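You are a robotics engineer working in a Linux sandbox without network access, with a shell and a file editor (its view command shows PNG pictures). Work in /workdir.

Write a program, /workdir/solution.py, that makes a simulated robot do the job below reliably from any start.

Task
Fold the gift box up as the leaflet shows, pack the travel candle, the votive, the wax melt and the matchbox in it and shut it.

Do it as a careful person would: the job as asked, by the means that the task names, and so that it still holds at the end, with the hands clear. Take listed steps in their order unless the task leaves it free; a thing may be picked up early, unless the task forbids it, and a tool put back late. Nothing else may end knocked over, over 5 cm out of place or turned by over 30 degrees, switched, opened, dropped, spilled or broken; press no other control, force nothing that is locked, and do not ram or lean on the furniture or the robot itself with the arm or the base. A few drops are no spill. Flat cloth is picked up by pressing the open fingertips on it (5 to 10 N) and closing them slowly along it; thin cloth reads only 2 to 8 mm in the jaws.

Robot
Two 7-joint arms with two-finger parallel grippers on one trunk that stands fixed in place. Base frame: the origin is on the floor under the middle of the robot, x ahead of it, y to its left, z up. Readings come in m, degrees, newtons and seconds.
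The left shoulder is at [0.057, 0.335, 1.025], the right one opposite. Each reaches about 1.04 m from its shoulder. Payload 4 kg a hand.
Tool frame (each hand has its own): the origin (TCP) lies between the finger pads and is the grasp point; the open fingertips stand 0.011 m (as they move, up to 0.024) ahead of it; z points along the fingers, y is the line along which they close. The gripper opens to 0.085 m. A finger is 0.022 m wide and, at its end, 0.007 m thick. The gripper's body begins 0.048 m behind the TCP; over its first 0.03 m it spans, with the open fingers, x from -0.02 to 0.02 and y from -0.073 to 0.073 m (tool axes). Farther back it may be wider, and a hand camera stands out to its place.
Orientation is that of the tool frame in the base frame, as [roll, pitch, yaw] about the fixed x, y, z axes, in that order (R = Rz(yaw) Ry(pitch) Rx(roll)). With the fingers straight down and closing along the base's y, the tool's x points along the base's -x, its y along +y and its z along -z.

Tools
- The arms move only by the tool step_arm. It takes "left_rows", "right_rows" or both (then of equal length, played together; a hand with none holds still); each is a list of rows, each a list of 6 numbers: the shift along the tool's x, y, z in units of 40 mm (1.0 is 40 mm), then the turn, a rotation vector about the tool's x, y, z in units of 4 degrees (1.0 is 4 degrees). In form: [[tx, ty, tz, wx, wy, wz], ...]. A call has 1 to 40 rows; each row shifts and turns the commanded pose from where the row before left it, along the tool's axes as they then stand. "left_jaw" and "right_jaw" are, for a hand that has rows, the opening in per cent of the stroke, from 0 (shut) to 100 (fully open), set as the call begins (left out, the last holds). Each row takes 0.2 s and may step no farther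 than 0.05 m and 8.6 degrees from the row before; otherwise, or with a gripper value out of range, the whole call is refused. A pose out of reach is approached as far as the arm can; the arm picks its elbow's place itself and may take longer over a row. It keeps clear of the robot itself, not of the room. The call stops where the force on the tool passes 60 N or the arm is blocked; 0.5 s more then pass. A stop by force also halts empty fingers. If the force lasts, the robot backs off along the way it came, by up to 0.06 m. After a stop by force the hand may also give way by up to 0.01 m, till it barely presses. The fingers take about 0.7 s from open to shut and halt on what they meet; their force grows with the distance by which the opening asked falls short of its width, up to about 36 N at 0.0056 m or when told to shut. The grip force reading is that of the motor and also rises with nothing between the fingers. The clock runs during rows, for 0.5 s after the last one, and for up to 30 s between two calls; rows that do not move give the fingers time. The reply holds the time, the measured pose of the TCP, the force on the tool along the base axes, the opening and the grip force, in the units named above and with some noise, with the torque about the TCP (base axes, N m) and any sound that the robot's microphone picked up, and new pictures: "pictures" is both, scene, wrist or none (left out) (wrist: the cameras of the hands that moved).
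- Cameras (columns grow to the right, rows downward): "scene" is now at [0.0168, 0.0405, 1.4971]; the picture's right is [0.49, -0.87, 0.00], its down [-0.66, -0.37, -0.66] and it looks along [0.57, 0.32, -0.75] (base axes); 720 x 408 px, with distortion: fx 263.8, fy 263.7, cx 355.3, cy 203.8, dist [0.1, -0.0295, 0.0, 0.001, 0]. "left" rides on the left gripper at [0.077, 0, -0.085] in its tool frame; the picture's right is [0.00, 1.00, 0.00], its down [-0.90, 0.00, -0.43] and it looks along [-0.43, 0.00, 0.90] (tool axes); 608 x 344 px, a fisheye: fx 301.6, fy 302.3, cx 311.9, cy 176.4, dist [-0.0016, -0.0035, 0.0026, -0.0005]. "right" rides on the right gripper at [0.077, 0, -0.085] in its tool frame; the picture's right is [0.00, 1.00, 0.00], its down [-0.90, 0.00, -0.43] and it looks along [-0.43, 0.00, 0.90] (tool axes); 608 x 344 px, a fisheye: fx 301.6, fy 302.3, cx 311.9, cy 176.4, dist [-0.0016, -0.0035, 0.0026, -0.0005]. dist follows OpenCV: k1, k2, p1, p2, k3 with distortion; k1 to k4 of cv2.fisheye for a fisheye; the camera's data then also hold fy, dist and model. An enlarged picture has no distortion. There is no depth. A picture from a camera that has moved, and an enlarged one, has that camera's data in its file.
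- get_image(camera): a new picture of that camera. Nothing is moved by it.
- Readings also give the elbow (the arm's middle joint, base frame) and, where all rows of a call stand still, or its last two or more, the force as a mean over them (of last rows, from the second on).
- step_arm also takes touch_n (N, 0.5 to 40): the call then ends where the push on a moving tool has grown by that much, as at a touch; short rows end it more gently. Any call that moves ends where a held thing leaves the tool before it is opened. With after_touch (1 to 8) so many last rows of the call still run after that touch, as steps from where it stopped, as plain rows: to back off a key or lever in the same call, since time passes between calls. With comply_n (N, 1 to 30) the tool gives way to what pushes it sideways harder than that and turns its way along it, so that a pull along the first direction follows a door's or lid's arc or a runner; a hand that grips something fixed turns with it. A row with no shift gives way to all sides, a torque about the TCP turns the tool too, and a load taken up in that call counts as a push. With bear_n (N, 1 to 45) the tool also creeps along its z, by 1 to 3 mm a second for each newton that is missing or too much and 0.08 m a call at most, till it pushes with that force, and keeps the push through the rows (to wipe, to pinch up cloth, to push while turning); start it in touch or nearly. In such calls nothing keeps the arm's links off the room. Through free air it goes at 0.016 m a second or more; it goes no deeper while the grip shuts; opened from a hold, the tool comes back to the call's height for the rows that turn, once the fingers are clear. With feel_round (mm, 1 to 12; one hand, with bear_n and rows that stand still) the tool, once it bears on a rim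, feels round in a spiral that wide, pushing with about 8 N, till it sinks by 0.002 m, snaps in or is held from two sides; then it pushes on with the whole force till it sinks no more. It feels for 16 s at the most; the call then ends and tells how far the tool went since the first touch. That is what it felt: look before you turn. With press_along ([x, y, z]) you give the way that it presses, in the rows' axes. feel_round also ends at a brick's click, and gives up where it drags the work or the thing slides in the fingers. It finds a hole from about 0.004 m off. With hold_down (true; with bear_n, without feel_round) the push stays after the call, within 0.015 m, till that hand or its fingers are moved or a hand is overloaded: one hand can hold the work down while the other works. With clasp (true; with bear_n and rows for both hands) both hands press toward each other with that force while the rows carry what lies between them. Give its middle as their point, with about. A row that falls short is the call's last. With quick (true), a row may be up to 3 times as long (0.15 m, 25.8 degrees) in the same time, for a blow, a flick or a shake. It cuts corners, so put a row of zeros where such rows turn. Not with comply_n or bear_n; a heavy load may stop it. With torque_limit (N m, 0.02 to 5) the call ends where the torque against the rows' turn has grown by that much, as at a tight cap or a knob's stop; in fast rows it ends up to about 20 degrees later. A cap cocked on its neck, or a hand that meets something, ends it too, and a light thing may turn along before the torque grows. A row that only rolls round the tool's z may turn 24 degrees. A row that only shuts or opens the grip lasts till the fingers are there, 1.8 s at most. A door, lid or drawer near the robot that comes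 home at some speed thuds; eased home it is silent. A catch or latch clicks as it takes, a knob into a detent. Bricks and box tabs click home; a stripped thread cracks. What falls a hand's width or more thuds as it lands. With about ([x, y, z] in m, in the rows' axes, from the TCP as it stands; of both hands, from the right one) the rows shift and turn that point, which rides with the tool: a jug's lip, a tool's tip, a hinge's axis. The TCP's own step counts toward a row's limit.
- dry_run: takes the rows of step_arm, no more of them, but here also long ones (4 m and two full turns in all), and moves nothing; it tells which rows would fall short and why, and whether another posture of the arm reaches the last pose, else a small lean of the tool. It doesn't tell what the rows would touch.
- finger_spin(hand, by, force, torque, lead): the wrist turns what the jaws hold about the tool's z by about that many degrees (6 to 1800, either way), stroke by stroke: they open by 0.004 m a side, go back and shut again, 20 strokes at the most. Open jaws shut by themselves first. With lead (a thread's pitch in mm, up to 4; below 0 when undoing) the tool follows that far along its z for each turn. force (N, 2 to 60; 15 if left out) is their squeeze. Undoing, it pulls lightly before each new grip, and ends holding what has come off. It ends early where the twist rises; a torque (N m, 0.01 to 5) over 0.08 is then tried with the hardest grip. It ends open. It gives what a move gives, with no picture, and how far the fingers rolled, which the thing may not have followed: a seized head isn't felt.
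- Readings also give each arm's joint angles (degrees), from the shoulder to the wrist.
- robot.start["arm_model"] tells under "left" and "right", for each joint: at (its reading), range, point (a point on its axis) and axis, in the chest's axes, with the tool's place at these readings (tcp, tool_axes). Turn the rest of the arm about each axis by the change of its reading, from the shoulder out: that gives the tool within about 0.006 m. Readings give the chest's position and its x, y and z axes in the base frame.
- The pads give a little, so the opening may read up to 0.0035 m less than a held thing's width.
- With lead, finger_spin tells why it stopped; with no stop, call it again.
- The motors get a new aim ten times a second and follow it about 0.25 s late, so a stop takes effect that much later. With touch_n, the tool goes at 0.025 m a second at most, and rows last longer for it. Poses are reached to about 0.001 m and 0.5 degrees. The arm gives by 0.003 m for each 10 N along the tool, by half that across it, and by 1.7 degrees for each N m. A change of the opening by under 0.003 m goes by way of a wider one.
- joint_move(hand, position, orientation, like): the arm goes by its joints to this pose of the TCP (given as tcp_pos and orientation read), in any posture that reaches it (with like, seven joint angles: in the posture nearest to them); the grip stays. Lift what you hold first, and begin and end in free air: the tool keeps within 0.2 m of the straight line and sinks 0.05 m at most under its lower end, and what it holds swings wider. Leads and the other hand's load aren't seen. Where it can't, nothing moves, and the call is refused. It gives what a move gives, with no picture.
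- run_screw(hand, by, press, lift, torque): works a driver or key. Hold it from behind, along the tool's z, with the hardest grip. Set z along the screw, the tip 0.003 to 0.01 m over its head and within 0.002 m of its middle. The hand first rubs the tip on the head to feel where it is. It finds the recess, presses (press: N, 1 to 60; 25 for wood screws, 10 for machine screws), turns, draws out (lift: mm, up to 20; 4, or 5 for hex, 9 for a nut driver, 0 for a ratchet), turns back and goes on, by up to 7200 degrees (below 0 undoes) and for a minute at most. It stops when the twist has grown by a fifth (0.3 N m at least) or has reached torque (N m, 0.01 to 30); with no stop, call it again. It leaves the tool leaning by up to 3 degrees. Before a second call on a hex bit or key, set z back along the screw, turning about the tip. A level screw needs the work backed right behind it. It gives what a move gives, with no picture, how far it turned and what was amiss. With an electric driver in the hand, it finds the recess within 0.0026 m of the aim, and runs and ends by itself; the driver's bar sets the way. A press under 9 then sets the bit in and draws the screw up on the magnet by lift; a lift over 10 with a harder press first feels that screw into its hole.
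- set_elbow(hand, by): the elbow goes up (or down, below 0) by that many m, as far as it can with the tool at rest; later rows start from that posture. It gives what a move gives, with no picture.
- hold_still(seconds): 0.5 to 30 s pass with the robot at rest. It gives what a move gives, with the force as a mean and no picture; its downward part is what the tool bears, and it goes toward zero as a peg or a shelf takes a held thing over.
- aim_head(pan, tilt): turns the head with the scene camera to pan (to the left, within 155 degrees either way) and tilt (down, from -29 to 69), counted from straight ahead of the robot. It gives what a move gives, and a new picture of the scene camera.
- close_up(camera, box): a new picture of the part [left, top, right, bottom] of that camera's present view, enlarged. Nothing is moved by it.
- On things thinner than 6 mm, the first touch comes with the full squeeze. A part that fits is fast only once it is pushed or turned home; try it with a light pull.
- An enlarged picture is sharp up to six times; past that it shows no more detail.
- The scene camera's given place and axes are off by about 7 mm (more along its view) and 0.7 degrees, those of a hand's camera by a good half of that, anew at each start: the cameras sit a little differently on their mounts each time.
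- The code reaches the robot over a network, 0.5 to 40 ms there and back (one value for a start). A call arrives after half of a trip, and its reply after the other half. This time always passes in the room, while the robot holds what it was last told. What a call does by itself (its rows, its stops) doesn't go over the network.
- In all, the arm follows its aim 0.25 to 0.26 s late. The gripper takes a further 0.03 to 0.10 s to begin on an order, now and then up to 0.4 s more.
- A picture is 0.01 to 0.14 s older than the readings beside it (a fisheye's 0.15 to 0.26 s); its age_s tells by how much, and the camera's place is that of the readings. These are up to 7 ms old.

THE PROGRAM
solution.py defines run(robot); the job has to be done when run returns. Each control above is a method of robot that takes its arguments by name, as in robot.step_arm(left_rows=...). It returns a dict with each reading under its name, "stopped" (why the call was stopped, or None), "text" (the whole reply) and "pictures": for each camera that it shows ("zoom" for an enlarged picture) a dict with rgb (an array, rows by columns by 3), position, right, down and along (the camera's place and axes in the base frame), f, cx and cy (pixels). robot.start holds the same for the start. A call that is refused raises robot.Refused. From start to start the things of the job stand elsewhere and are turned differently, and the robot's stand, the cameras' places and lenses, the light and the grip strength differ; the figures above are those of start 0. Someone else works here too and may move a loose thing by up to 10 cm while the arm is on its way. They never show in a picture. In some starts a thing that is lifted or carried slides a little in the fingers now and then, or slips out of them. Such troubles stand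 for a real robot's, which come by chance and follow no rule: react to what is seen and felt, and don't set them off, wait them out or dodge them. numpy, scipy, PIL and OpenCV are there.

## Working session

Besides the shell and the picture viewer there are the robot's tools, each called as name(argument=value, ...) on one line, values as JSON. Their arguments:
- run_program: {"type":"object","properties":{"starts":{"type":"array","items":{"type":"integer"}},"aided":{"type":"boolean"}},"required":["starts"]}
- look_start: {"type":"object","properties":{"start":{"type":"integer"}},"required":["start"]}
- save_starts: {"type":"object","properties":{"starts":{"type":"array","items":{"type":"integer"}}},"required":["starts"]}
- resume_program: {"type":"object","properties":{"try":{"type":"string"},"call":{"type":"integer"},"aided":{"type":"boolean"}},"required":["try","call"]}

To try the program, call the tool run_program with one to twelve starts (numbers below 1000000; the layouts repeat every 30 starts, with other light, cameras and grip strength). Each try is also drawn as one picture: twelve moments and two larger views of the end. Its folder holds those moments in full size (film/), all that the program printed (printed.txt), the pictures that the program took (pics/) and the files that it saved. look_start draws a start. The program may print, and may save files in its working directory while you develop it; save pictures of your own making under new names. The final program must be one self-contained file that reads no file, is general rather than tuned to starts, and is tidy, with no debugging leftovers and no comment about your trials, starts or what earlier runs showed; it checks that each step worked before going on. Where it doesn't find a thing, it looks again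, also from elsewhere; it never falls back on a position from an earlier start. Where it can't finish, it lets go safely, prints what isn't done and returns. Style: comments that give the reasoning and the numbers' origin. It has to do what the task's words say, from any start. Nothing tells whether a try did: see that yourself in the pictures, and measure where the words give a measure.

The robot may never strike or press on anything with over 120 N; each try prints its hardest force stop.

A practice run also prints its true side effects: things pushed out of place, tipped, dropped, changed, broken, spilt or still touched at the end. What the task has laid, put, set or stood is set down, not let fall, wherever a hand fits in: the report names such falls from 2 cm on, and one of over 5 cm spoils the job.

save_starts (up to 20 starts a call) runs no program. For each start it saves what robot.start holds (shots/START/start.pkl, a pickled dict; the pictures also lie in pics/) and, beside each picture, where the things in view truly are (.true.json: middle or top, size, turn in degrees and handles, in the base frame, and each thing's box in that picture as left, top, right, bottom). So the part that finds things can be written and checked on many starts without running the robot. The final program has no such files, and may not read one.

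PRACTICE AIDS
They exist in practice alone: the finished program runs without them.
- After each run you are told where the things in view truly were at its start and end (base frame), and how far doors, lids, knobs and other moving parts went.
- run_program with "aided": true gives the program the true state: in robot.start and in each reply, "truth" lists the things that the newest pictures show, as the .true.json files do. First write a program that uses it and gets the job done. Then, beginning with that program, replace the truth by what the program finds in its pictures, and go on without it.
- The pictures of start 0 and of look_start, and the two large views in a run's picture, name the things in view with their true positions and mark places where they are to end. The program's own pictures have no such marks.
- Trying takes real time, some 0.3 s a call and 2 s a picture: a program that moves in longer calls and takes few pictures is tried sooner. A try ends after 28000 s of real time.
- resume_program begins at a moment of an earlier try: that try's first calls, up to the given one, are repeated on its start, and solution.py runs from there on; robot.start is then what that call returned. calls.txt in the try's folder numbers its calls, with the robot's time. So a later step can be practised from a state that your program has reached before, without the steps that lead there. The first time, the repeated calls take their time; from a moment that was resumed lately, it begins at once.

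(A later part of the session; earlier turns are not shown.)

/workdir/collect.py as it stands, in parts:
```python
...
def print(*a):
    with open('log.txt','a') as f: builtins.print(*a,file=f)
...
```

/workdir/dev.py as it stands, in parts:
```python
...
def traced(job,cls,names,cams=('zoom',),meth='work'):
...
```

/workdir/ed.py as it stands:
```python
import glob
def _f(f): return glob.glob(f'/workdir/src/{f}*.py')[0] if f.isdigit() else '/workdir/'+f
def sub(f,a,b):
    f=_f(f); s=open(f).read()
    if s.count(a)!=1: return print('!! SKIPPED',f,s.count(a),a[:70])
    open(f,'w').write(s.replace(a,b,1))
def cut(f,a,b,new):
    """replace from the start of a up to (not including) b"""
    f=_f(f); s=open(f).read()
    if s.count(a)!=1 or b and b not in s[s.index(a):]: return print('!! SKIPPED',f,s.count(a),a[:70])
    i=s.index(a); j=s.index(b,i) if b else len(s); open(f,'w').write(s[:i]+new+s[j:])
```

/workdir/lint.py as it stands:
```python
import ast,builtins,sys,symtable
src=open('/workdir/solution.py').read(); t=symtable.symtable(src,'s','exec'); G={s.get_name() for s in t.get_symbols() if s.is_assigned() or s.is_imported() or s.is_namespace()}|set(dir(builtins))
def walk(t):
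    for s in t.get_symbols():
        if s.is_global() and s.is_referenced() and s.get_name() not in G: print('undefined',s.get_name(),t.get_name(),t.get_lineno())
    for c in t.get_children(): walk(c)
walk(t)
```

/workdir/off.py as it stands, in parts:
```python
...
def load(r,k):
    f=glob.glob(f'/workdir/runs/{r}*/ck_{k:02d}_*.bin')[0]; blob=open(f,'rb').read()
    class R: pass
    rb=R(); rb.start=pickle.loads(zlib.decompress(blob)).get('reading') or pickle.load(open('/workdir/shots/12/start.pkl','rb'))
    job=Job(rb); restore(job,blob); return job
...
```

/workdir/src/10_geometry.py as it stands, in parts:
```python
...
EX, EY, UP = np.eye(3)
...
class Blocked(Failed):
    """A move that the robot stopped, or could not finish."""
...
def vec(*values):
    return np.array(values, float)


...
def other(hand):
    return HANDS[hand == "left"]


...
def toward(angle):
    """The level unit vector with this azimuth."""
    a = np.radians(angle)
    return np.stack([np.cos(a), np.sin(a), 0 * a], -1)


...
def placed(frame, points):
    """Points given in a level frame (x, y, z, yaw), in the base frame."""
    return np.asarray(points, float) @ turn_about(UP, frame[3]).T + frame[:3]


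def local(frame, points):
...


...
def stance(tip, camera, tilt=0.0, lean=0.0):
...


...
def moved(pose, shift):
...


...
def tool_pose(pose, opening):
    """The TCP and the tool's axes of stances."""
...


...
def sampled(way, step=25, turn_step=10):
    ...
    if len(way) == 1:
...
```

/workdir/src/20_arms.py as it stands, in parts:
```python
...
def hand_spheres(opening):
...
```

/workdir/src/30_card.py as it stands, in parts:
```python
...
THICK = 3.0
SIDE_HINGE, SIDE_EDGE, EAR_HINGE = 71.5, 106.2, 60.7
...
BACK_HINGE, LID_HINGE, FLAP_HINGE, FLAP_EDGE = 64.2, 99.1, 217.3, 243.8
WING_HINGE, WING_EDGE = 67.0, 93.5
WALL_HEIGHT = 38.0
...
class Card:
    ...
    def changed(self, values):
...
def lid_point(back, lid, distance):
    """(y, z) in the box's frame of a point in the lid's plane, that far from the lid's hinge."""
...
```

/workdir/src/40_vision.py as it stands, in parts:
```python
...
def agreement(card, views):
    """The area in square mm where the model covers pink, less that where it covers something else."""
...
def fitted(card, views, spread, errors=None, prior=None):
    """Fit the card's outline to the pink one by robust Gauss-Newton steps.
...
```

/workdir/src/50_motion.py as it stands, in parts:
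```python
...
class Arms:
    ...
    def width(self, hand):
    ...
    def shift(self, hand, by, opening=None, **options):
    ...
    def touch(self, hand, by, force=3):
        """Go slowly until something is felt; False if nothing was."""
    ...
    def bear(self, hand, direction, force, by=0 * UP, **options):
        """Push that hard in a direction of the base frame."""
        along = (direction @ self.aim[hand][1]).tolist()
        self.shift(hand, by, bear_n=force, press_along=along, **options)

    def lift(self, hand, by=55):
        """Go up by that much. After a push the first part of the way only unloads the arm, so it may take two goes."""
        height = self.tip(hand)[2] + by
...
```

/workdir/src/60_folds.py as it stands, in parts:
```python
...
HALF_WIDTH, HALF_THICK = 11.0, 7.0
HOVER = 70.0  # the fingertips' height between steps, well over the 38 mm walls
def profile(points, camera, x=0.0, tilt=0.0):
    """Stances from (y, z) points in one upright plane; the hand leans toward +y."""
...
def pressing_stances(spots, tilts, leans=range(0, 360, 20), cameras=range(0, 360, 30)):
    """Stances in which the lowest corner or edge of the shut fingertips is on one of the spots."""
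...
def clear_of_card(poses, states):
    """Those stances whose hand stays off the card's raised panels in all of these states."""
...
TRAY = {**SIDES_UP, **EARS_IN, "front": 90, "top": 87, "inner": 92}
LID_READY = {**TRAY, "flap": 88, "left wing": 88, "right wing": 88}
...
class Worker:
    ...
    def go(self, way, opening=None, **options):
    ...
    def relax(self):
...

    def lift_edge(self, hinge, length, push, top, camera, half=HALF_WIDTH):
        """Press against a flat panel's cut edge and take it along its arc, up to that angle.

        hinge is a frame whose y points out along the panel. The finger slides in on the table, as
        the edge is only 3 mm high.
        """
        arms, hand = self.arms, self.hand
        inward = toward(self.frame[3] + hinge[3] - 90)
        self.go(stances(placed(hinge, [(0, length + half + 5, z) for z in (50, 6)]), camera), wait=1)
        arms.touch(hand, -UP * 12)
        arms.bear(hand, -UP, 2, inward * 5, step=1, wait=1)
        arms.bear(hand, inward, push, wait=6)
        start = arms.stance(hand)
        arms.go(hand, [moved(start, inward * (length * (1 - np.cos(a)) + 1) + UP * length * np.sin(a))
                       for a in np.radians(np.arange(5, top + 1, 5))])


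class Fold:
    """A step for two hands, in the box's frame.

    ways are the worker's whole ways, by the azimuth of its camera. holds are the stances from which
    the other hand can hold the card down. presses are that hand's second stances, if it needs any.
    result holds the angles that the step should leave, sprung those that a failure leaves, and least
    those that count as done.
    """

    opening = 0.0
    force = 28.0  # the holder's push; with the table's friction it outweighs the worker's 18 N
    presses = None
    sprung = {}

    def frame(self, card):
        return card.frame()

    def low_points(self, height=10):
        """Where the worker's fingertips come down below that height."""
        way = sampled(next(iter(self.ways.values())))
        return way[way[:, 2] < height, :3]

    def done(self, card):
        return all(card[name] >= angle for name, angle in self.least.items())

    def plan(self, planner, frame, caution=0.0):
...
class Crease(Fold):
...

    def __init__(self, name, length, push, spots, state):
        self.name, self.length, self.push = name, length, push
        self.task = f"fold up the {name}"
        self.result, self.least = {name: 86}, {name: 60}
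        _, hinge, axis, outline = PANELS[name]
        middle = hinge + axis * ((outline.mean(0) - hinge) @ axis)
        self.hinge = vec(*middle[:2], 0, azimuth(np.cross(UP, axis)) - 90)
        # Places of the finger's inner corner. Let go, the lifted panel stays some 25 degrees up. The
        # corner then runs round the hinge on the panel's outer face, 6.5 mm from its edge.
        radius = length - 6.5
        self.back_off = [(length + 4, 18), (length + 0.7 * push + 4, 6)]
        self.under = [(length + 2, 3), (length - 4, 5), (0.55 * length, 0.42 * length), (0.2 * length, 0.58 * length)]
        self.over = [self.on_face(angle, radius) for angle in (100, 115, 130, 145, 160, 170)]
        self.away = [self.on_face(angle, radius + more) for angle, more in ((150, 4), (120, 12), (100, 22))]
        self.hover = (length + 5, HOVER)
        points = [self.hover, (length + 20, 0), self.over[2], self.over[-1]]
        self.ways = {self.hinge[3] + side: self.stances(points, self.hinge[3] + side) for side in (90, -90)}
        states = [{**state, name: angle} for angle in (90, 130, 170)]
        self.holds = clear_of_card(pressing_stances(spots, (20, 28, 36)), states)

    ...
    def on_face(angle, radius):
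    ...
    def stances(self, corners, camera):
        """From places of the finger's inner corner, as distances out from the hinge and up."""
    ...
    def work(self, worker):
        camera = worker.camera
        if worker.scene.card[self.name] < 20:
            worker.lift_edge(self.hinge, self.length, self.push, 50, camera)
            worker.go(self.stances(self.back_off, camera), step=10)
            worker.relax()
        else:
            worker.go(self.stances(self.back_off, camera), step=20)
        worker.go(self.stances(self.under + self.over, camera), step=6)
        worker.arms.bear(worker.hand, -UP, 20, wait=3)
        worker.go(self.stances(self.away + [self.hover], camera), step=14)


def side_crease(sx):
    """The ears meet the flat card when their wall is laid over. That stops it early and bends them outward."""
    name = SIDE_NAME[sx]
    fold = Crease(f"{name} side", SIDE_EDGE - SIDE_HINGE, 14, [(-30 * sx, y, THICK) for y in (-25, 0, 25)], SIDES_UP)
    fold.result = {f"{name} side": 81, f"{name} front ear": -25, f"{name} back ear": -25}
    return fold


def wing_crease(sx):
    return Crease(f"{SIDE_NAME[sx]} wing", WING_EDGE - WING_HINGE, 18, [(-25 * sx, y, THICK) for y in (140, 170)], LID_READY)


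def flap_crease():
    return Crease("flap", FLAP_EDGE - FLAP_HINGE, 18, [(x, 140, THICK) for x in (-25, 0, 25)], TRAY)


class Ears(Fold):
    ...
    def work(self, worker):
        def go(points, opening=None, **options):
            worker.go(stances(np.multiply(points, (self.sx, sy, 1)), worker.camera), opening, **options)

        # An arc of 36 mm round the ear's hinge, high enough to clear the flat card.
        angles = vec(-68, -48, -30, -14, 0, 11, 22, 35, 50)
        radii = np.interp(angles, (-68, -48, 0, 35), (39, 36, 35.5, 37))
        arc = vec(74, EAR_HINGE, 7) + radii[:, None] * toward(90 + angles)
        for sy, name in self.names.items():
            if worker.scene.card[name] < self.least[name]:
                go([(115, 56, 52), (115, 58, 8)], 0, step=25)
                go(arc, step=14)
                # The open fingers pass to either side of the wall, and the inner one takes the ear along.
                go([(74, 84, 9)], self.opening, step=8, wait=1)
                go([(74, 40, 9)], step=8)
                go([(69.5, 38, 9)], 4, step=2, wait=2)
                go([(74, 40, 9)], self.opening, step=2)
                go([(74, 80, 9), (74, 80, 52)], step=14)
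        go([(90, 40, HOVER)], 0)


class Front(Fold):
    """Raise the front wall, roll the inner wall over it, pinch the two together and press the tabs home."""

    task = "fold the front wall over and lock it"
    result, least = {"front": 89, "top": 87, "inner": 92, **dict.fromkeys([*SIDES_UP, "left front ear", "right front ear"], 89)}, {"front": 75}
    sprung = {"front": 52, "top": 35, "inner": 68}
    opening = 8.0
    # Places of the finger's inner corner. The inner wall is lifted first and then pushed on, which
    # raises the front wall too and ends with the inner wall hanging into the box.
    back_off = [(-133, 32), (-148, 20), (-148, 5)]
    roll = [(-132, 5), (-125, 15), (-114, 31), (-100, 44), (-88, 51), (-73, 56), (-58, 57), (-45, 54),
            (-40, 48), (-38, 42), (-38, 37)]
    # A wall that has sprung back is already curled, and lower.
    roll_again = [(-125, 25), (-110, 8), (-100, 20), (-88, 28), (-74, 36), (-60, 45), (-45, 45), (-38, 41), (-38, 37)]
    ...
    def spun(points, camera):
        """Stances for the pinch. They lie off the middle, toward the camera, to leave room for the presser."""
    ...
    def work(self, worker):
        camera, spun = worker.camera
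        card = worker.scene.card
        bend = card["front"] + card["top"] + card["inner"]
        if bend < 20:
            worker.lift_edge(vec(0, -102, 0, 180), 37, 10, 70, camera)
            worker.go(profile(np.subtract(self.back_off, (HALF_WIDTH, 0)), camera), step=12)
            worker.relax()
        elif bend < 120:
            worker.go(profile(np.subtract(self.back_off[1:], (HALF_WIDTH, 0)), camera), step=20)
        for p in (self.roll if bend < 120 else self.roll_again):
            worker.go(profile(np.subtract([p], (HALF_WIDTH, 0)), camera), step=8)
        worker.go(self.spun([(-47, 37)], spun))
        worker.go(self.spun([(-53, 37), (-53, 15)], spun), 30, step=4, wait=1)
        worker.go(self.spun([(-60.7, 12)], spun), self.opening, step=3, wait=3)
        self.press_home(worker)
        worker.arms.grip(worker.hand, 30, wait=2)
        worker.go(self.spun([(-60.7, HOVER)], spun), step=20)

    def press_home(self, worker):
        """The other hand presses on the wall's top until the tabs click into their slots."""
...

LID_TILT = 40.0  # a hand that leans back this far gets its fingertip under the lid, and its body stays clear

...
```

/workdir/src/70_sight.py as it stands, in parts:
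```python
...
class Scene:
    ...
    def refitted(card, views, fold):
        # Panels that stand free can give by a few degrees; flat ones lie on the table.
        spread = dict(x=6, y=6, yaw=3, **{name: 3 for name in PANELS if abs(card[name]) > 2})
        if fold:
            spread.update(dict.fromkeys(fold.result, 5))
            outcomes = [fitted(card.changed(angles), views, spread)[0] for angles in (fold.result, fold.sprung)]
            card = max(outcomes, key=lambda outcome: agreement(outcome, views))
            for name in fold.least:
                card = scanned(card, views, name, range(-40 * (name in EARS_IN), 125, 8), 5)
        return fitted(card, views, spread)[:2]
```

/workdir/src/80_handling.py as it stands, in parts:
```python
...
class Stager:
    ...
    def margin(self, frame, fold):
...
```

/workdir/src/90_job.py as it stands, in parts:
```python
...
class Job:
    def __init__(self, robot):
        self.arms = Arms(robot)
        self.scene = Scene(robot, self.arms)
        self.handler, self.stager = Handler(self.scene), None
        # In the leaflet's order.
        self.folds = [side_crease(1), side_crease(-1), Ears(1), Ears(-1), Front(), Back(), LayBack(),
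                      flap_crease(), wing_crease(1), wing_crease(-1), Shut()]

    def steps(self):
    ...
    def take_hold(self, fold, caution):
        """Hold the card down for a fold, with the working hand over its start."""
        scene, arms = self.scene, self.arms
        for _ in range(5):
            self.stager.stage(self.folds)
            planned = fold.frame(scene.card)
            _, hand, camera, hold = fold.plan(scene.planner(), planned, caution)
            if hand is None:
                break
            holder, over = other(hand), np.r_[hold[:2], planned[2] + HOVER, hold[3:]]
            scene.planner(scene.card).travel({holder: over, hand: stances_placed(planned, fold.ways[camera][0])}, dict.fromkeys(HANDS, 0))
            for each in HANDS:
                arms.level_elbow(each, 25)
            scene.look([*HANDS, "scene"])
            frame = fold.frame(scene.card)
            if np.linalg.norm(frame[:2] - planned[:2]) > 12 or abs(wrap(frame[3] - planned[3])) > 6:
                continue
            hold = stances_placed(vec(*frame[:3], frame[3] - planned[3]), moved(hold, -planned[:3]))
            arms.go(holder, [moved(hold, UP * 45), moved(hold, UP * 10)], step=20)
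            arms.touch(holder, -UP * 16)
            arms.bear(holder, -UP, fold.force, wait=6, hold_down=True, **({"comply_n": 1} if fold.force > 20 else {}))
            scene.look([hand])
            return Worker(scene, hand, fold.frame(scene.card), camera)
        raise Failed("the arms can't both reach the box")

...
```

```bash
cd /workdir && sed -n 1,215p src/40_*.py; cat off.py | head -60
```

```text
# ---------------------------------------------------------------------------------------------
# Seeing
# ---------------------------------------------------------------------------------------------

# Colours as (log red/green, log blue/green), less those of the picture's greys. Taken that way
# they vary by about 0.03 between cameras and lights. The candle's is its label's, the matchbox's its top's.
COLOURS = {"grey": (0, 0), "card": (0.30, 0.06), "travel candle": (0.14, -0.26), "votive": (0.23, -0.70),
           "wax melt": (0.19, 0.32), "matchbox": (-0.28, 0.30)}
LABEL = {name: number for number, name in enumerate([*COLOURS, "dark"])}

# The task gives a good half of 7 mm and 0.7 degrees as a hand camera's error, and all of it for the
# scene camera.
ERROR_SPREAD = np.repeat([[5, 0.4], [8, 0.7]], 3, axis=1)

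RIM = [along_outline(panel[3], 6) for panel in PANELS.values()]
RIM_PANEL = np.repeat(np.arange(len(RIM)), [len(rim) for rim in RIM])
RIM_ENDS = np.cumsum([len(rim) for rim in RIM])[:-1]
RIM = np.vstack(RIM)


def card_rim(maps, eye):
    """The rim of each panel's face toward the eye. The cut edges are brown and don't count."""
    axes, shifts = (np.array(part) for part in zip(*maps.values()))
    from_above = ((eye - shifts) * axes[:, :, 2]).sum(1) > THICK / 2
    shifts = shifts + axes[:, :, 2] * THICK * from_above[:, None]
    return (axes[RIM_PANEL] @ RIM[:, :, None])[:, :, 0] + shifts[RIM_PANEL]


def closed(mask, size=5):
    return cv2.morphologyEx(mask.astype(np.uint8), cv2.MORPH_CLOSE, np.ones((size, size), np.uint8)) > 0


def depth_in(mask):
    return cv2.distanceTransform(mask.astype(np.uint8), cv2.DIST_L2, 5)


class View:
    """A picture with its pixels sorted by colour.

    error holds the camera's shift and turn on its mount, in the mount's axes. blockers are spheres
    round what may hide the card.
    """

    def __init__(self, picture, camera, mount, error, blockers):
        self.picture, self.camera, self.mount, self.error = picture, camera, mount, error
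        self.smooth = cv2.GaussianBlur(np.asarray(picture["rgb"], np.float32), (0, 0), 0.7) + 4
        light = self.smooth.mean(2)
        colour = np.log(self.smooth[..., [0, 2]] / self.smooth[..., 1:2])
        greys = (light > 80) & (np.abs(colour[..., 0]) < 0.2) & (np.abs(colour[..., 1] + 0.1) < 0.3)
        if not greys.any():
            raise Failed("a picture shows nothing to judge its colours by")
        colour -= np.median(colour[greys], axis=0)
        self.light = light / np.median(light[greys])
        self.labels = np.argmin([((colour - known) ** 2).sum(2) for known in COLOURS.values()], 0).astype(np.uint8)
        self.labels[self.light < 0.33] = LABEL["dark"]
        self.pink = closed(self.labels == LABEL["card"])  # closed over the creases and the slits
        self.blocked = self.discs(blockers + [0, 0, 0, 3])
        self.hidden = (self.blocked | ~closed(self.labels != LABEL["dark"], 9)) & ~self.pink
        self.usable = depth_in(np.pad(~self.hidden, 1))[1:-1, 1:-1] > 3
        # The distance to the pink's outline, with hidden pixels taken to be like their nearest neighbours.
        nearest = ndimage.distance_transform_edt(self.hidden, return_distances=False, return_indices=True)
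        filled = self.pink[tuple(nearest)]
        signed = np.where(filled, 0.5 - depth_in(filled), depth_in(~filled) - 0.5)
        self.outline_distance = cv2.GaussianBlur(signed.clip(-200, 200), (0, 0), 0.8)

    def eye(self):
        return vec(*self.picture["position"]) * 1000 + self.mount @ self.error[:3]

    def project(self, points):
        """The columns and rows of points, by OpenCV's lens models; far off the picture if behind it."""
        p = self.picture
        axes = turn(self.mount @ self.error[3:]) @ np.column_stack([p["right"], p["down"], p["along"]])
        x, y, z = np.moveaxis((points - self.eye()) @ axes, -1, 0)
        k = p.get("dist")
        if p.get("model") == "fisheye":
            off = np.hypot(x, y) + 1e-9
            angle = np.arctan2(off, z)
            scale = angle * np.polyval([*k[::-1], 1], np.minimum(angle, 1.3) ** 2) / off
            x, y = x * scale, y * scale
        else:
            x, y = x / np.maximum(z, 1), y / np.maximum(z, 1)
            if k is not None:
                r2 = np.minimum(x * x + y * y, 3)
                scale = np.polyval([k[4], k[1], k[0], 1], r2) + 2 * np.clip(k[2] * y + k[3] * x, -0.1, 0.1)
                x, y = x * scale + k[3] * r2, y * scale + k[2] * r2
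        return np.stack([p["cx"] + p["f"] * x, p["cy"] + p.get("fy", p["f"]) * y], -1).clip(-5000, 5000)

    def discs(self, spheres):
        mask = np.zeros(self.labels.shape, np.uint8)
        rays = spheres[:, :3] - self.eye()
        distance = np.linalg.norm(rays, axis=1)
        ahead = (rays @ self.picture["along"] > 0.3 * distance) & (distance > spheres[:, 3] * 1.05)
        across = np.cross(rays, self.picture["down"] + 0.01 * np.asarray(self.picture["right"]))
        across /= np.linalg.norm(across, axis=1, keepdims=True)
        upward = np.cross(rays, across) / distance[:, None]
        ring = toward(np.arange(0, 360, 30))
        for centre, radius, a, b, far in zip(*(part[ahead] for part in (spheres[:, :3], spheres[:, 3], across, upward, distance))):
            rim = centre + radius / np.sqrt(1 - (radius / far) ** 2) * (ring[:, :1] * a + ring[:, 1:2] * b)
            cv2.fillPoly(mask, [self.project(rim).round().astype(np.int32)], 1)
        return mask > 0

    def sample(self, image, points, outside=0):
        """An image's values where points are seen."""
        at = np.atleast_3d(self.project(points).reshape(-1, points.shape[-2], 2)).astype(np.float32)
        values = cv2.remap(image, at, None, cv2.INTER_NEAREST, borderValue=outside)
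        return values.reshape(points.shape[:-1] + image.shape[2:])

    def drawn(self, card):
        """The card's silhouette, and the pixels of its rim points."""
        pixels = self.project(card_rim(card.maps(), self.eye()))
        mask = np.zeros(self.labels.shape, np.uint8)
        for face in np.split((pixels * 8).round().astype(np.int32), RIM_ENDS):
            cv2.fillPoly(mask, [face], 1, shift=3)
        return mask > 0, pixels

    def area_per_pixel(self, card):
        return (np.linalg.norm(card.frame()[:3] - self.eye()) / self.picture["f"]) ** 2

    def outline_points(self, card):
        """Which rim points lie on the silhouette's outline, where nothing hides it."""
        mask, pixels = self.drawn(card)
        pixels = pixels[None].astype(np.float32)
        depth = cv2.remap(depth_in(closed(mask)), pixels, None, cv2.INTER_LINEAR, borderValue=9)[0]
        usable = cv2.remap(self.usable.astype(np.uint8), pixels, None, cv2.INTER_NEAREST)[0]
        return (depth < 1.8) & (usable > 0)

    def offsets(self, maps, chosen):
        """How many pixels those rim points lie outside the pink."""
        pixels = self.project(card_rim(maps, self.eye())[chosen])
        return ndimage.map_coordinates(self.outline_distance, pixels.T[::-1], order=1, mode="nearest")


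def agreement(card, views):
    """The area in square mm where the model covers pink, less that where it covers something else."""
    total = 0.0
    for view in views:
        mask = view.drawn(card)[0]
        total += (2 * np.count_nonzero(mask & view.pink) - np.count_nonzero(mask & ~view.hidden)) * view.area_per_pixel(card)
    return total


def scanned(card, views, name, values, reluctance=0.5):
    """The card with that one value tried in turn; the present one is kept unless another is clearly better."""
    trials = [card] + [card.changed({name: value}) for value in values]
    return max(trials, key=lambda trial: agreement(trial, views) - reluctance * abs(trial[name] - card[name]))


def fitted(card, views, spread, errors=None, prior=None):
    """Fit the card's outline to the pink one by robust Gauss-Newton steps.

    spread names the values to fit, with how far each may be from the prior's. errors, if given, are
    the cameras' mounting errors and are fitted too, in place. Returns the card, the share of its
    visible outline that lies within 2 pixels or 2.5 mm of the pink's, and how uncertain each value remains.
    """
    names, cameras = list(spread), sorted({view.camera for view in views}) if errors else []
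    x = np.concatenate([[card[name] for name in names]] + [errors[camera] for camera in cameras])
    expected = np.r_[[(prior or card)[name] for name in names], np.zeros(6 * len(cameras))]
    sigma = np.concatenate([list(spread.values())] + [ERROR_SPREAD[int(camera == "scene")] for camera in cameras])

    def unpack(x):
        for i, camera in enumerate(cameras):
            errors[camera][:] = x[len(names) + 6 * i:][:6]
        return card.changed(dict(zip(names, x)))

    def offsets(x):
        maps = unpack(x).maps()
        return np.concatenate([view.offsets(maps, part) for view, part in zip(views, chosen)])

    for pixels in (12, 6, 3, 2, 1.5) if not errors else (20, 12, 6, 3, 2, 1.5, 1.5):
        chosen = [view.outline_points(unpack(x)) for view in views]
        for _ in range(2):
            now = offsets(x)
            slopes = np.stack([(offsets(x + 0.1 * unit) - now) / 0.1 for unit in np.eye(len(x))], 1)
            # Neighbouring points share their errors, so ten of them count as one.
            weights = 0.1 / (1 + (now / pixels) ** 2) ** 2
            stiffness = slopes.T @ (slopes * weights[:, None]) + np.diag(sigma ** -2.0)
            x = x - np.linalg.solve(stiffness, slopes.T @ (weights * now) + (x - expected) / sigma ** 2)
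    sizes = np.concatenate([np.linalg.norm(card_rim(unpack(x).maps(), view.eye())[part] - view.eye(), axis=1) / view.picture["f"]
                            for view, part in zip(views, chosen)])
    close = np.abs(offsets(x)) < np.maximum(2, 2.5 / sizes)
    doubt = dict(zip(names, np.sqrt(np.diag(np.linalg.inv(stiffness)))))
    return unpack(x), close.sum() / max(len(close), 40), doubt


def plane_grid(centre, half, spacing):
    """Points on the level plane through centre; the first index runs along x, the second along y."""
    steps = np.arange(-half, half + spacing / 2, spacing)
    return centre + np.stack([*np.meshgrid(steps, steps, indexing="ij"), np.zeros((len(steps),) * 2)], -1)


def find_blank(view, table, doubt):
    """The flat blank as the pink patch of about its area, 690 square cm; None if there is none."""
    grid = plane_grid(vec(500, 0, table + THICK), 1000, 4)
    patches, count = ndimage.label(ndimage.binary_opening(view.sample(view.pink.astype(np.uint8), grid), iterations=2))
    areas = np.bincount(patches.ravel())[1:] * 16
    if not count or areas.max() < 40000:
        return None
    middle = grid[patches == np.argmax(areas) + 1].mean(0)
    offset = Card(dict(x=0, y=0, z=0, yaw=0)).points().mean(0)[1]
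    fits = []
    for half in (0, 180):  # the outline is nearly the same end for end, so both ways are fitted
        trials = [Card(dict(zip("xyz", middle - toward(yaw + 90) * offset), z=table, yaw=yaw))
                  for yaw in range(half, half + 180, 6)]
        rough = max(trials, key=lambda card: agreement(card, [view]))
        fits.append(fitted(rough, [view], dict(x=30, y=30, yaw=15, z=doubt)))
    card, share, _ = max(fits, key=lambda fit: fit[1])
    return card if share > 0.7 else None


class TableMap:
    """Where the table is bare, and a cloud of points over whatever else stands on it."""

    SPACING = 5.0

    def __init__(self, view, blank):
import sys,glob,pickle,zlib,time,os
os.chdir('/tmp')
exec(''.join(open(f).read()+'\n' for f in sorted(glob.glob('/workdir/src/*.py')))+open('/workdir/dev.py').read())
log=print
def load(r,k):
    f=glob.glob(f'/workdir/runs/{r}*/ck_{k:02d}_*.bin')[0]; blob=open(f,'rb').read()
    class R: pass
    rb=R(); rb.start=pickle.loads(zlib.decompress(blob)).get('reading') or pickle.load(open('/workdir/shots/12/start.pkl','rb'))
    job=Job(rb); restore(job,blob); return job
def topmap(job,frames=(),extra=None):
    sc=job.scene; g=sc.ground; im=np.zeros(g.room.shape+(3,),'uint8'); im[g.room>0]=90; im[g.room>22]=130
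    k=3; im=cv2.resize(im,None,fx=k,fy=k,interpolation=cv2.INTER_NEAREST)
    def dots(p,c):
        for q in ((p[:,:2]-g.grid[0,0,:2])/5*k).astype(int): cv2.circle(im,(int(q[1]),int(q[0])),1,c,-1)
    dots(g.points,(200,0,0)); dots(sc.card.points(),(255,150,150))
    for t in sc.things.values(): dots(t.points(),(255,255,0))
    for f in frames: dots(placed(f,FLAT_OUTLINE),(0,255,0))
    if extra is not None: dots(extra,(0,200,255))
    return im[::-1,::-1][100:900]
def loadviews(r):
    V=pickle.load(open(glob.glob(f'/workdir/runs/{r}*/views.pkl')[0],'rb'))
    return V
def mk(d): return View({**d['pic'],'rgb':cv2.imdecode(d['pic']['rgb'],1)},d['cam'],d['mount'],d['error'].copy(),d['bulk'])
def overlay(v,card):
    im=np.array(v.picture['rgb']).copy(); im[v.hidden]=im[v.hidden]//2+np.array([0,0,80],'uint8')
    e=v.pink^ndimage.binary_erosion(v.pink); im[e]=(0,255,0)
    m,px=v.drawn(card); ch=v.outline_points(card)
    for p,c in zip(px,ch): cv2.circle(im,(int(round(p[0])),int(round(p[1]))),1 if c else 0,(255,255,0) if c else (0,0,255),-1)
    return im
def sheet(ims,cols,w=600):
    ims=[cv2.resize(i,(w,int(w*.567)),interpolation=cv2.INTER_AREA) for i in ims]
    while len(ims)%cols: ims.append(ims[0]*0)
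    cv2.imwrite('/workdir/pics/m.png',np.vstack([np.hstack(ims[i:i+cols]) for i in range(0,len(ims),cols)])[...,::-1])
```

```bash
cd /workdir && cat > e5.py <<'EOF'
from ed import *
# bear
sub('50','''        """Push that hard in a direction of the base frame."""
        along = (direction @ self.aim[hand][1]).tolist()
        self.shift(hand, by, bear_n=force, press_along=along, **options)''',
'''        """Push that hard in a direction of the base frame.

        The arm gives twice as much along the tool as across it, so the tool is sent that much more along itself.
        """
        along = direction @ self.aim[hand][1] * (1, 1, 2)
        self.shift(hand, by, bear_n=force, press_along=(along / np.linalg.norm(along)).tolist(), **options)''')
sub('90','''wait=6, hold_down=True, **({"comply_n": 1} if fold.force > 20 else {}))''','''wait=6, hold_down=True)''')
cut('60','    def lift_edge(','class Fold:','''    def lift_edge(self, hinge, length, push, top, camera):
        """Press against a flat panel's cut edge and take it along its arc, up to that angle.

        hinge is a frame whose y points out along the panel. The finger slides in on the table, as
        the edge is only 3 mm high. Where it stops tells the edge's place better than a picture does.
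        """
        arms, hand = self.arms, self.hand
        inward = toward(self.frame[3] + hinge[3] - 90)
        self.go(stances(placed(hinge, [(0, length + HALF_WIDTH + 5, z) for z in (50, 6)]), camera), wait=1)
        arms.touch(hand, -UP * 12)
        arms.bear(hand, -UP, 2, inward * 5, step=1, wait=1)
        arms.bear(hand, inward, push, wait=6)
        error = length + HALF_WIDTH + 0.5 - local(hinge, local(self.frame, arms.tip(hand)))[1]
        if abs(error) > 12:
            raise Blocked("the fingers missed the card's edge")
        self.frame = self.frame + np.r_[inward * error, 0]
        start = arms.stance(hand)
        arms.go(hand, [moved(start, inward * (length * (1 - np.cos(a)) + 1) + UP * length * np.sin(a))
                       for a in np.radians(np.arange(5, top + 1, 5))])


''')
sub('60','''    result holds the angles that the step should leave, sprung those that a failure leaves, and least
    those that count as done.''','''    result holds the angles that the step should leave, mishaps those that failures may leave, and
    least those that count as done.''')
sub('60','''    sprung = {}

    def frame''','''    mishaps = [{}]

    def frame''')
cut('60','    def low_points(','    def done(','''    def low_points(self, height=10):
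        """Where the working hand comes down below that height."""
        tcp, axes = tool_pose(sampled(next(iter(self.ways.values()))), 0)
        model = hand_spheres(0)
        centres = tcp[:, None] + model[:, :3] @ axes.transpose(0, 2, 1)
        return centres[centres[..., 2] - model[:, 3] < height]

''')
sub('60','''    def __init__(self, name, length, push, spots, state):
        self.name, self.length, self.push = name, length, push''','''    def __init__(self, name, length, push, press, spots, state):
        self.name, self.length, self.push, self.press = name, length, push, press''')
sub('60','''        self.away = [self.on_face(angle, radius + more)''','''        self.over.append(self.on_face(163, length + 3.5))  # the flat tip on the free edge has the longest lever
        self.away = [self.on_face(angle, radius + more)''')
sub('60','''worker.arms.bear(worker.hand, -UP, 20, wait=3)
        worker.go(self.stances(self.away''','''worker.arms.bear(worker.hand, -UP, self.press, wait=4)
        worker.go(self.stances(self.away''')
sub('60','SIDE_EDGE - SIDE_HINGE, 14, [','SIDE_EDGE - SIDE_HINGE, 14, 40, [')
sub('60','WING_EDGE - WING_HINGE, 18, [','WING_EDGE - WING_HINGE, 18, 20, [')
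sub('60','FLAP_EDGE - FLAP_HINGE, 18, [','FLAP_EDGE - FLAP_HINGE, 18, 20, [')
cut('60','        # An arc of 36 mm round','        for sy, name in self.names','''        # An arc round the ear's hinge, high enough to clear the flat card. It ends in line with the wall.
        angles, radii = vec(-68, -48, -30, -14, 0), vec(39, 36, 33, 31, 29)
        arc = vec(74, EAR_HINGE, 7) + radii[:, None] * toward(90 + angles)
''')
sub('60','go([(74, 84, 9)], self.opening, step=8, wait=1)','go([(74, 89, 9)], self.opening, wait=2)')
sub('60','''    sprung = {"front": 52, "top": 35, "inner": 68}''','''    mishaps = [{"front": 52, "top": 35, "inner": 68}, {}]''')
sub('60','vec(0, -102, 0, 180), 37,','vec(0, -102, 0, 180), 36.5,')
sub('60','''        for p in (self.roll if bend < 120 else self.roll_again):
            worker.go(profile(np.subtract([p], (HALF_WIDTH, 0)), camera), step=8)
''','''        worker.go(profile(np.subtract(self.roll if bend < 120 else self.roll_again, (HALF_WIDTH, 0)), camera), step=8)
''')
sub('60','''        self.press_home(worker)
        worker.arms.grip''','''        for _ in range(3):  # the ears' tops may catch under the wall's top; rocking frees them
            if worker.arms.width(worker.hand) > 11:
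                worker.go(self.spun([(-63.7, 12), (-57.7, 12), (-60.7, 12)], spun), step=3, wait=2)
        self.press_home(worker)
        worker.arms.grip''')
cut('60','LID_TILT = 40.0',None,'''LID_TILT = 32.0  # a hand that leans back this far gets its fingertip behind the lid, and its body stays clear
LID_MISHAPS = [{"back": back, "lid": lid} for back in range(0, 91, 15) for lid in range(0, 100, 8)]


def leaning_at(y, z, tilt=LID_TILT):
    """A stance that leans back from the box with its camera away from it, by the place of the fingertips' front edge."""
    tip = vec(y, z) + HALF_WIDTH * toward(-tilt)[:2]
    return stance((0, tip[0], max(tip[1], 1.5 + HALF_WIDTH * np.sin(np.radians(tilt)))), 90, tilt, 90)


def behind_lid(back, lid, distance, tilt=LID_TILT):
    """The leaning stance whose front edge is on the lid's outer face, that far from its hinge."""
    return leaning_at(*lid_point(back, lid, distance) + THICK / 2 * toward(back + lid - 90)[:2], tilt)


def behind_wall(*angles):
    """Leaning stances on the back wall's outer face, 7 mm from its top."""
    return [behind_lid(angle, 0, -7) for angle in angles]


class Back(Fold):
    """Stand the lid up, carry the back wall up by friction on the lid's foot, and then push the wall itself.

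    The lid's crease is the weaker by a third, so a push far up the lid bends only that.
    """

    result, least, mishaps = {"back": 47, "lid": 44}, {"back": 30, "lid": 0}, LID_MISHAPS
    carry = [behind_lid(*place) for place in ((2, 80, 10), (15, 82, 11), (30, 78, 12), (45, 72, 12), (56, 68, 12))]
    wall = [leaning_at(125, 25), leaning_at(112, 0)] + behind_wall(22, 40, 55, 70, 84)
    away = behind_wall(70, 50) + [leaning_at(125, 30), leaning_at(190, 110)]

    def __init__(self, task, length, state):
        self.task, self.length = task, length
        self.end = LID_HINGE + length
        # The fingertip stays near the lid's end until the lid is steeper than the hand.
        self.rise = [leaning_at(self.end + 14, z) for z in (50, 0)] + [leaning_at(self.end - 22, 0)]
        self.rise += [behind_lid(4, lid, length - short) for lid, short in ((15, 28), (30, 28), (45, 25), (60, 22), (72, 28))]
        self.rise += [behind_lid(3, 80, 60), behind_lid(2, 78, 25), moved(self.carry[0], EY * 4)]
        self.ways = {90: np.array([leaning_at(self.end + 14, HOVER), *self.rise[1::2], self.wall[-1], self.away[-1]])}
        states = [{**state, "back": back, "lid": lid} for back, lid in ((2, 85), (30, 80), (56, 68), (90, 40))]
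        spots = [(x, y, THICK) for x in (-25, 0, 25) for y in (-20, -6, 8)]
        self.holds = clear_of_card(pressing_stances(spots, (20, 28, 36)), states)

    def work(self, worker):
        arms, hand, card = worker.arms, worker.hand, worker.scene.card
        inward = toward(worker.frame[3] - 90)
        if lid_point(card["back"], card["lid"], self.length)[1] < 22:
            worker.lift_edge(vec(0, 85, 0, 0), self.end - 85, 6, 45, 90)
            worker.go(profile([(self.end - 25, 100), (self.end + 5, 65), (self.end + 25, 45)], 90), step=15)
            worker.relax()
        worker.go(self.rise, step=14)
        arms.bear(hand, inward, 8, wait=5)
        felt = local(worker.frame, arms.stance(hand)[:3]) - self.carry[0][:3]
        for pose in self.carry[1:] + self.carry[2:3]:
            worker.go([moved(pose, felt)], step=4)
        worker.go(self.wall[:1], step=8)
        worker.relax()
        for pose in self.wall[1:]:
            worker.go([pose], step=6)
        arms.bear(hand, inward, 12, wait=4)
        worker.go(self.away, step=14)


class LayBack(Fold):
    """Lay the lid back on the table, where its flap and wings can be creased."""

    task = "lay the lid back"
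    result, least, mishaps = {"back": 7, "lid": 4}, {"back": 0, "lid": 0}, LID_MISHAPS
    arc = [(50, 200), (50, 148)] + [(BACK_HINGE, 4) + (radius * toward(angle))[:2] - (HALF_WIDTH, 0) for angle, radius in
                                    ((75, 142), (60, 142), (45, 142), (30, 142), (15, 140), (3, 138))]

    def __init__(self):
        self.ways = {camera: profile(self.arc[::2] + [(190, 3), (120, 3)], camera) for camera in (-90, 0, 180)}
        spots = [(x, y, THICK) for x in (-25, 0, 25) for y in (-12, 8)]
        self.holds = clear_of_card(pressing_stances(spots, (20, 28, 36)), [{**TRAY, **Back.result}])

    def done(self, card):
        return card["back"] + card["lid"] < 30

    def work(self, worker):
        worker.go(profile(self.arc + [(180, 30), (120, 34)], worker.camera), step=15)
        worker.go(profile([(120, 5)], worker.camera), step=6)
        worker.arms.bear(worker.hand, -UP, 15, wait=3)
        worker.go(profile([(130, HOVER + 10)], worker.camera), step=20)


class Shut(Fold):
    """Push the back wall up and the lid over, while the other hand stands on the front wall as a shoehorn for the flap."""

    task = "shut the lid"
    result, least, mishaps = {"back": 89, "lid": 90}, {"back": 75, "lid": 78}, LID_MISHAPS
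    force = 20.0
    # Once the lid is as steep as the fingertips' end, they lie flat on it and turn with it.
    over = [behind_lid(86, 46, 4), behind_lid(86, 52, 14), behind_lid(86, 58, 22)]
    over += [behind_lid(back, lid, 24, 180 - back - lid) for back, lid in ((86, 64), (86, 70), (86, 76), (86, 81), (87, 85))]

    def __init__(self):
        self.ways = {90: np.array([leaning_at(190, HOVER), Back.wall[1], Back.wall[-1], *self.over[1::2]])}
        self.holds = np.array([stance((x, -64, WALL_HEIGHT), -90, tilt, lean)
                               for x in (-25, 0, 25) for tilt, lean in ((18, -90), (22, -120), (22, -60))])

    def work(self, worker):
        arms = worker.arms
        worker.go(Back.wall, step=10)
        for pose in self.over:
            worker.go([pose], step=3)
        arms.lift(other(worker.hand), 45)
        worker.go([behind_lid(90, 89, 25, 1)], step=2)
        arms.bear(worker.hand, -UP, 20, wait=6)
        arms.lift(worker.hand, 60)
''')
sub('90','''Front(), Back(), LayBack(),
                      flap_crease(), wing_crease(1), wing_crease(-1), Shut()]''','''Front(),
                      Back("raise the back wall", FLAP_EDGE - LID_HINGE, TRAY), LayBack(), flap_crease(), wing_crease(1), wing_crease(-1),
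                      Back("stand the lid up again", FLAP_HINGE - LID_HINGE, LID_READY), Shut()]''')
sub('70','''            outcomes = [fitted(card.changed(angles), views, spread)[0] for angles in (fold.result, fold.sprung)]
''','''            mishap = max(map(card.changed, fold.mishaps), key=lambda outcome: agreement(outcome, views))
            outcomes = [fitted(outcome, views, spread)[0] for outcome in (card.changed(fold.result), mishap)]
''')
EOF
python3 e5.py; cat > x3.py <<'EOF'
_init=Job.__init__
def __init__(job,robot):
    _init(job,robot)
    for c in (Back,LayBack): traced(job,c,['base','back','lid','flap','left wing','right wing','left back ear','right back ear'])
    traced(job,Shut,['base','back','lid','flap','left wing','right wing','left back ear','right back ear','left side'])
Job.__init__=__init__
EOF
./B exp=x3.py && python3 lint.py; cat > t11.py <<'EOF'
exec(open('/workdir/off.py').read())
job=load('054_start61',7) if 0 else None
f=glob.glob('/workdir/runs/054_start61/ck_07_*')[0]
d=pickle.loads(zlib.decompress(open(f,'rb').read())); print(d['folds'])
for s in (60,61,62,66):
    job=load(f'054_start{s}',7); fr=job.scene.card.frame()
    allf=Job(job.arms.robot).folds
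    print(s,fr,[(f.task[:12],len(f.holds),round(job.stager.margin(fr,f))) for f in allf])
EOF
python3 t11.py
```

```text
['raise the back wall', 'lay the lid back', 'fold up the flap', 'fold up the right wing', 'fold up the left wing', 'shut the lid']Traceback (most recent call last):
  File "/workdir/t11.py", line 8, in <module>
    print(s,fr,[(f.task[:12],len(f.holds),round(job.stager.margin(fr,f))) for f in allf])
                                                ~~~~~~~~~~~~~~~~~^^^^^^
  File "<string>", line 1769, in margin
  File "<string>", line 2072, in g
  File "<string>", line 1078, in plan
  File "<string>", line 955, in best_stance
IndexError: index 0 is out of bounds for axis 0 with size 0
```

```bash
cd /workdir && cat > t11.py <<'EOF'
exec(open('/workdir/off.py').read())
spots = [(x, y, THICK) for x in (-25, 0, 25) for y in (-20, -6, 8)]
P=pressing_stances(spots, (20, 28, 36))
for st in (TRAY,LID_READY):
  for b,l in ((2, 85), (30, 80), (45,72),(56, 68), (70,44),(90,30),(90, 40)):
    print(b,l,len(clear_of_card(P,[{**st,'back':b,'lid':l}])),end='; ')
  print()
EOF
python3 t11.py
```

```text
2 85 3428; 30 80 1578; 45 72 830; 56 68 270; 70 44 741; 90 30 172; 90 40 6; 
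2 85 2880; 30 80 812; 45 72 308; 56 68 96; 70 44 134; 90 30 6; 90 40 0; 
```

```bash
cd /workdir && python3 - <<'EOF'
from ed import *
sub('60','''        states = [{**state, "back": back, "lid": lid} for back, lid in ((2, 85), (30, 80), (56, 68), (90, 40))]''','''        # At the very end the lid may lean on the holding hand; its crease gives at about 1 N.
        states = [{**state, "back": back, "lid": lid} for back, lid in ((2, 85), (30, 80), (50, 68), (70, 42))]''')
EOF
cat > t11.py <<'EOF'
exec(open('/workdir/off.py').read())
for s in (60,61,62,66):
    job=load(f'054_start{s}',7); fr=job.scene.card.frame()
    allf=Job(job.arms.robot).folds
    print(s,fr,[(f.task[-12:],len(f.holds),round(job.stager.margin(fr,f))) for f in allf])
EOF
python3 t11.py
```

```text
60 [514.3 159.8 739.6 207.8] [('e right side', 1642, 16), ('he left side', 1642, 16), ('e right ears', 530, 16), ('he left ears', 530, 16), (' and lock it', 1682, 16), ('he back wall', 736, 16), ('the lid back', 1755, 16), (' up the flap', 1910, 16), ('e right wing', 1229, -100), ('he left wing', 1229, 16), ('lid up again', 170, 16), ('shut the lid', 9, 16)]
61 [478.1  50.7 739.5 195.3] [('e right side', 1642, 16), ('he left side', 1642, 13), ('e right ears', 530, 16), ('he left ears', 530, 16), (' and lock it', 1682, 16), ('he back wall', 736, -9), ('the lid back', 1755, 16), (' up the flap', 1910, 16), ('e right wing', 1229, 16), ('he left wing', 1229, 13), ('lid up again', 170, 11), ('shut the lid', 9, 16)]
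62 [488.6 148.9 739.7 198.9] [('e right side', 1642, 16), ('he left side', 1642, 16), ('e right ears', 530, 13), ('he left ears', 530, 16), (' and lock it', 1682, 16), ('he back wall', 736, 16), ('the lid back', 1755, 16), (' up the flap', 1910, 16), ('e right wing', 1229, 16), ('he left wing', 1229, 16), ('lid up again', 170, 16), ('shut the lid', 9, 16)]
66 [555.8 148.7 739.7 195.3] [('e right side', 1642, 16), ('he left side', 1642, 16), ('e right ears', 530, -8), ('he left ears', 530, 16), (' and lock it', 1682, 16), ('he back wall', 736, 16), ('the lid back', 1755, 16), (' up the flap', 1910, 16), ('e right wing', 1229, 16), ('he left wing', 1229, 8), ('lid up again', 170, 16), ('shut the lid', 9, 16)]
```

```bash
cd /workdir && ./B exp=x3.py && python3 lint.py
```

```text
(no output)
```

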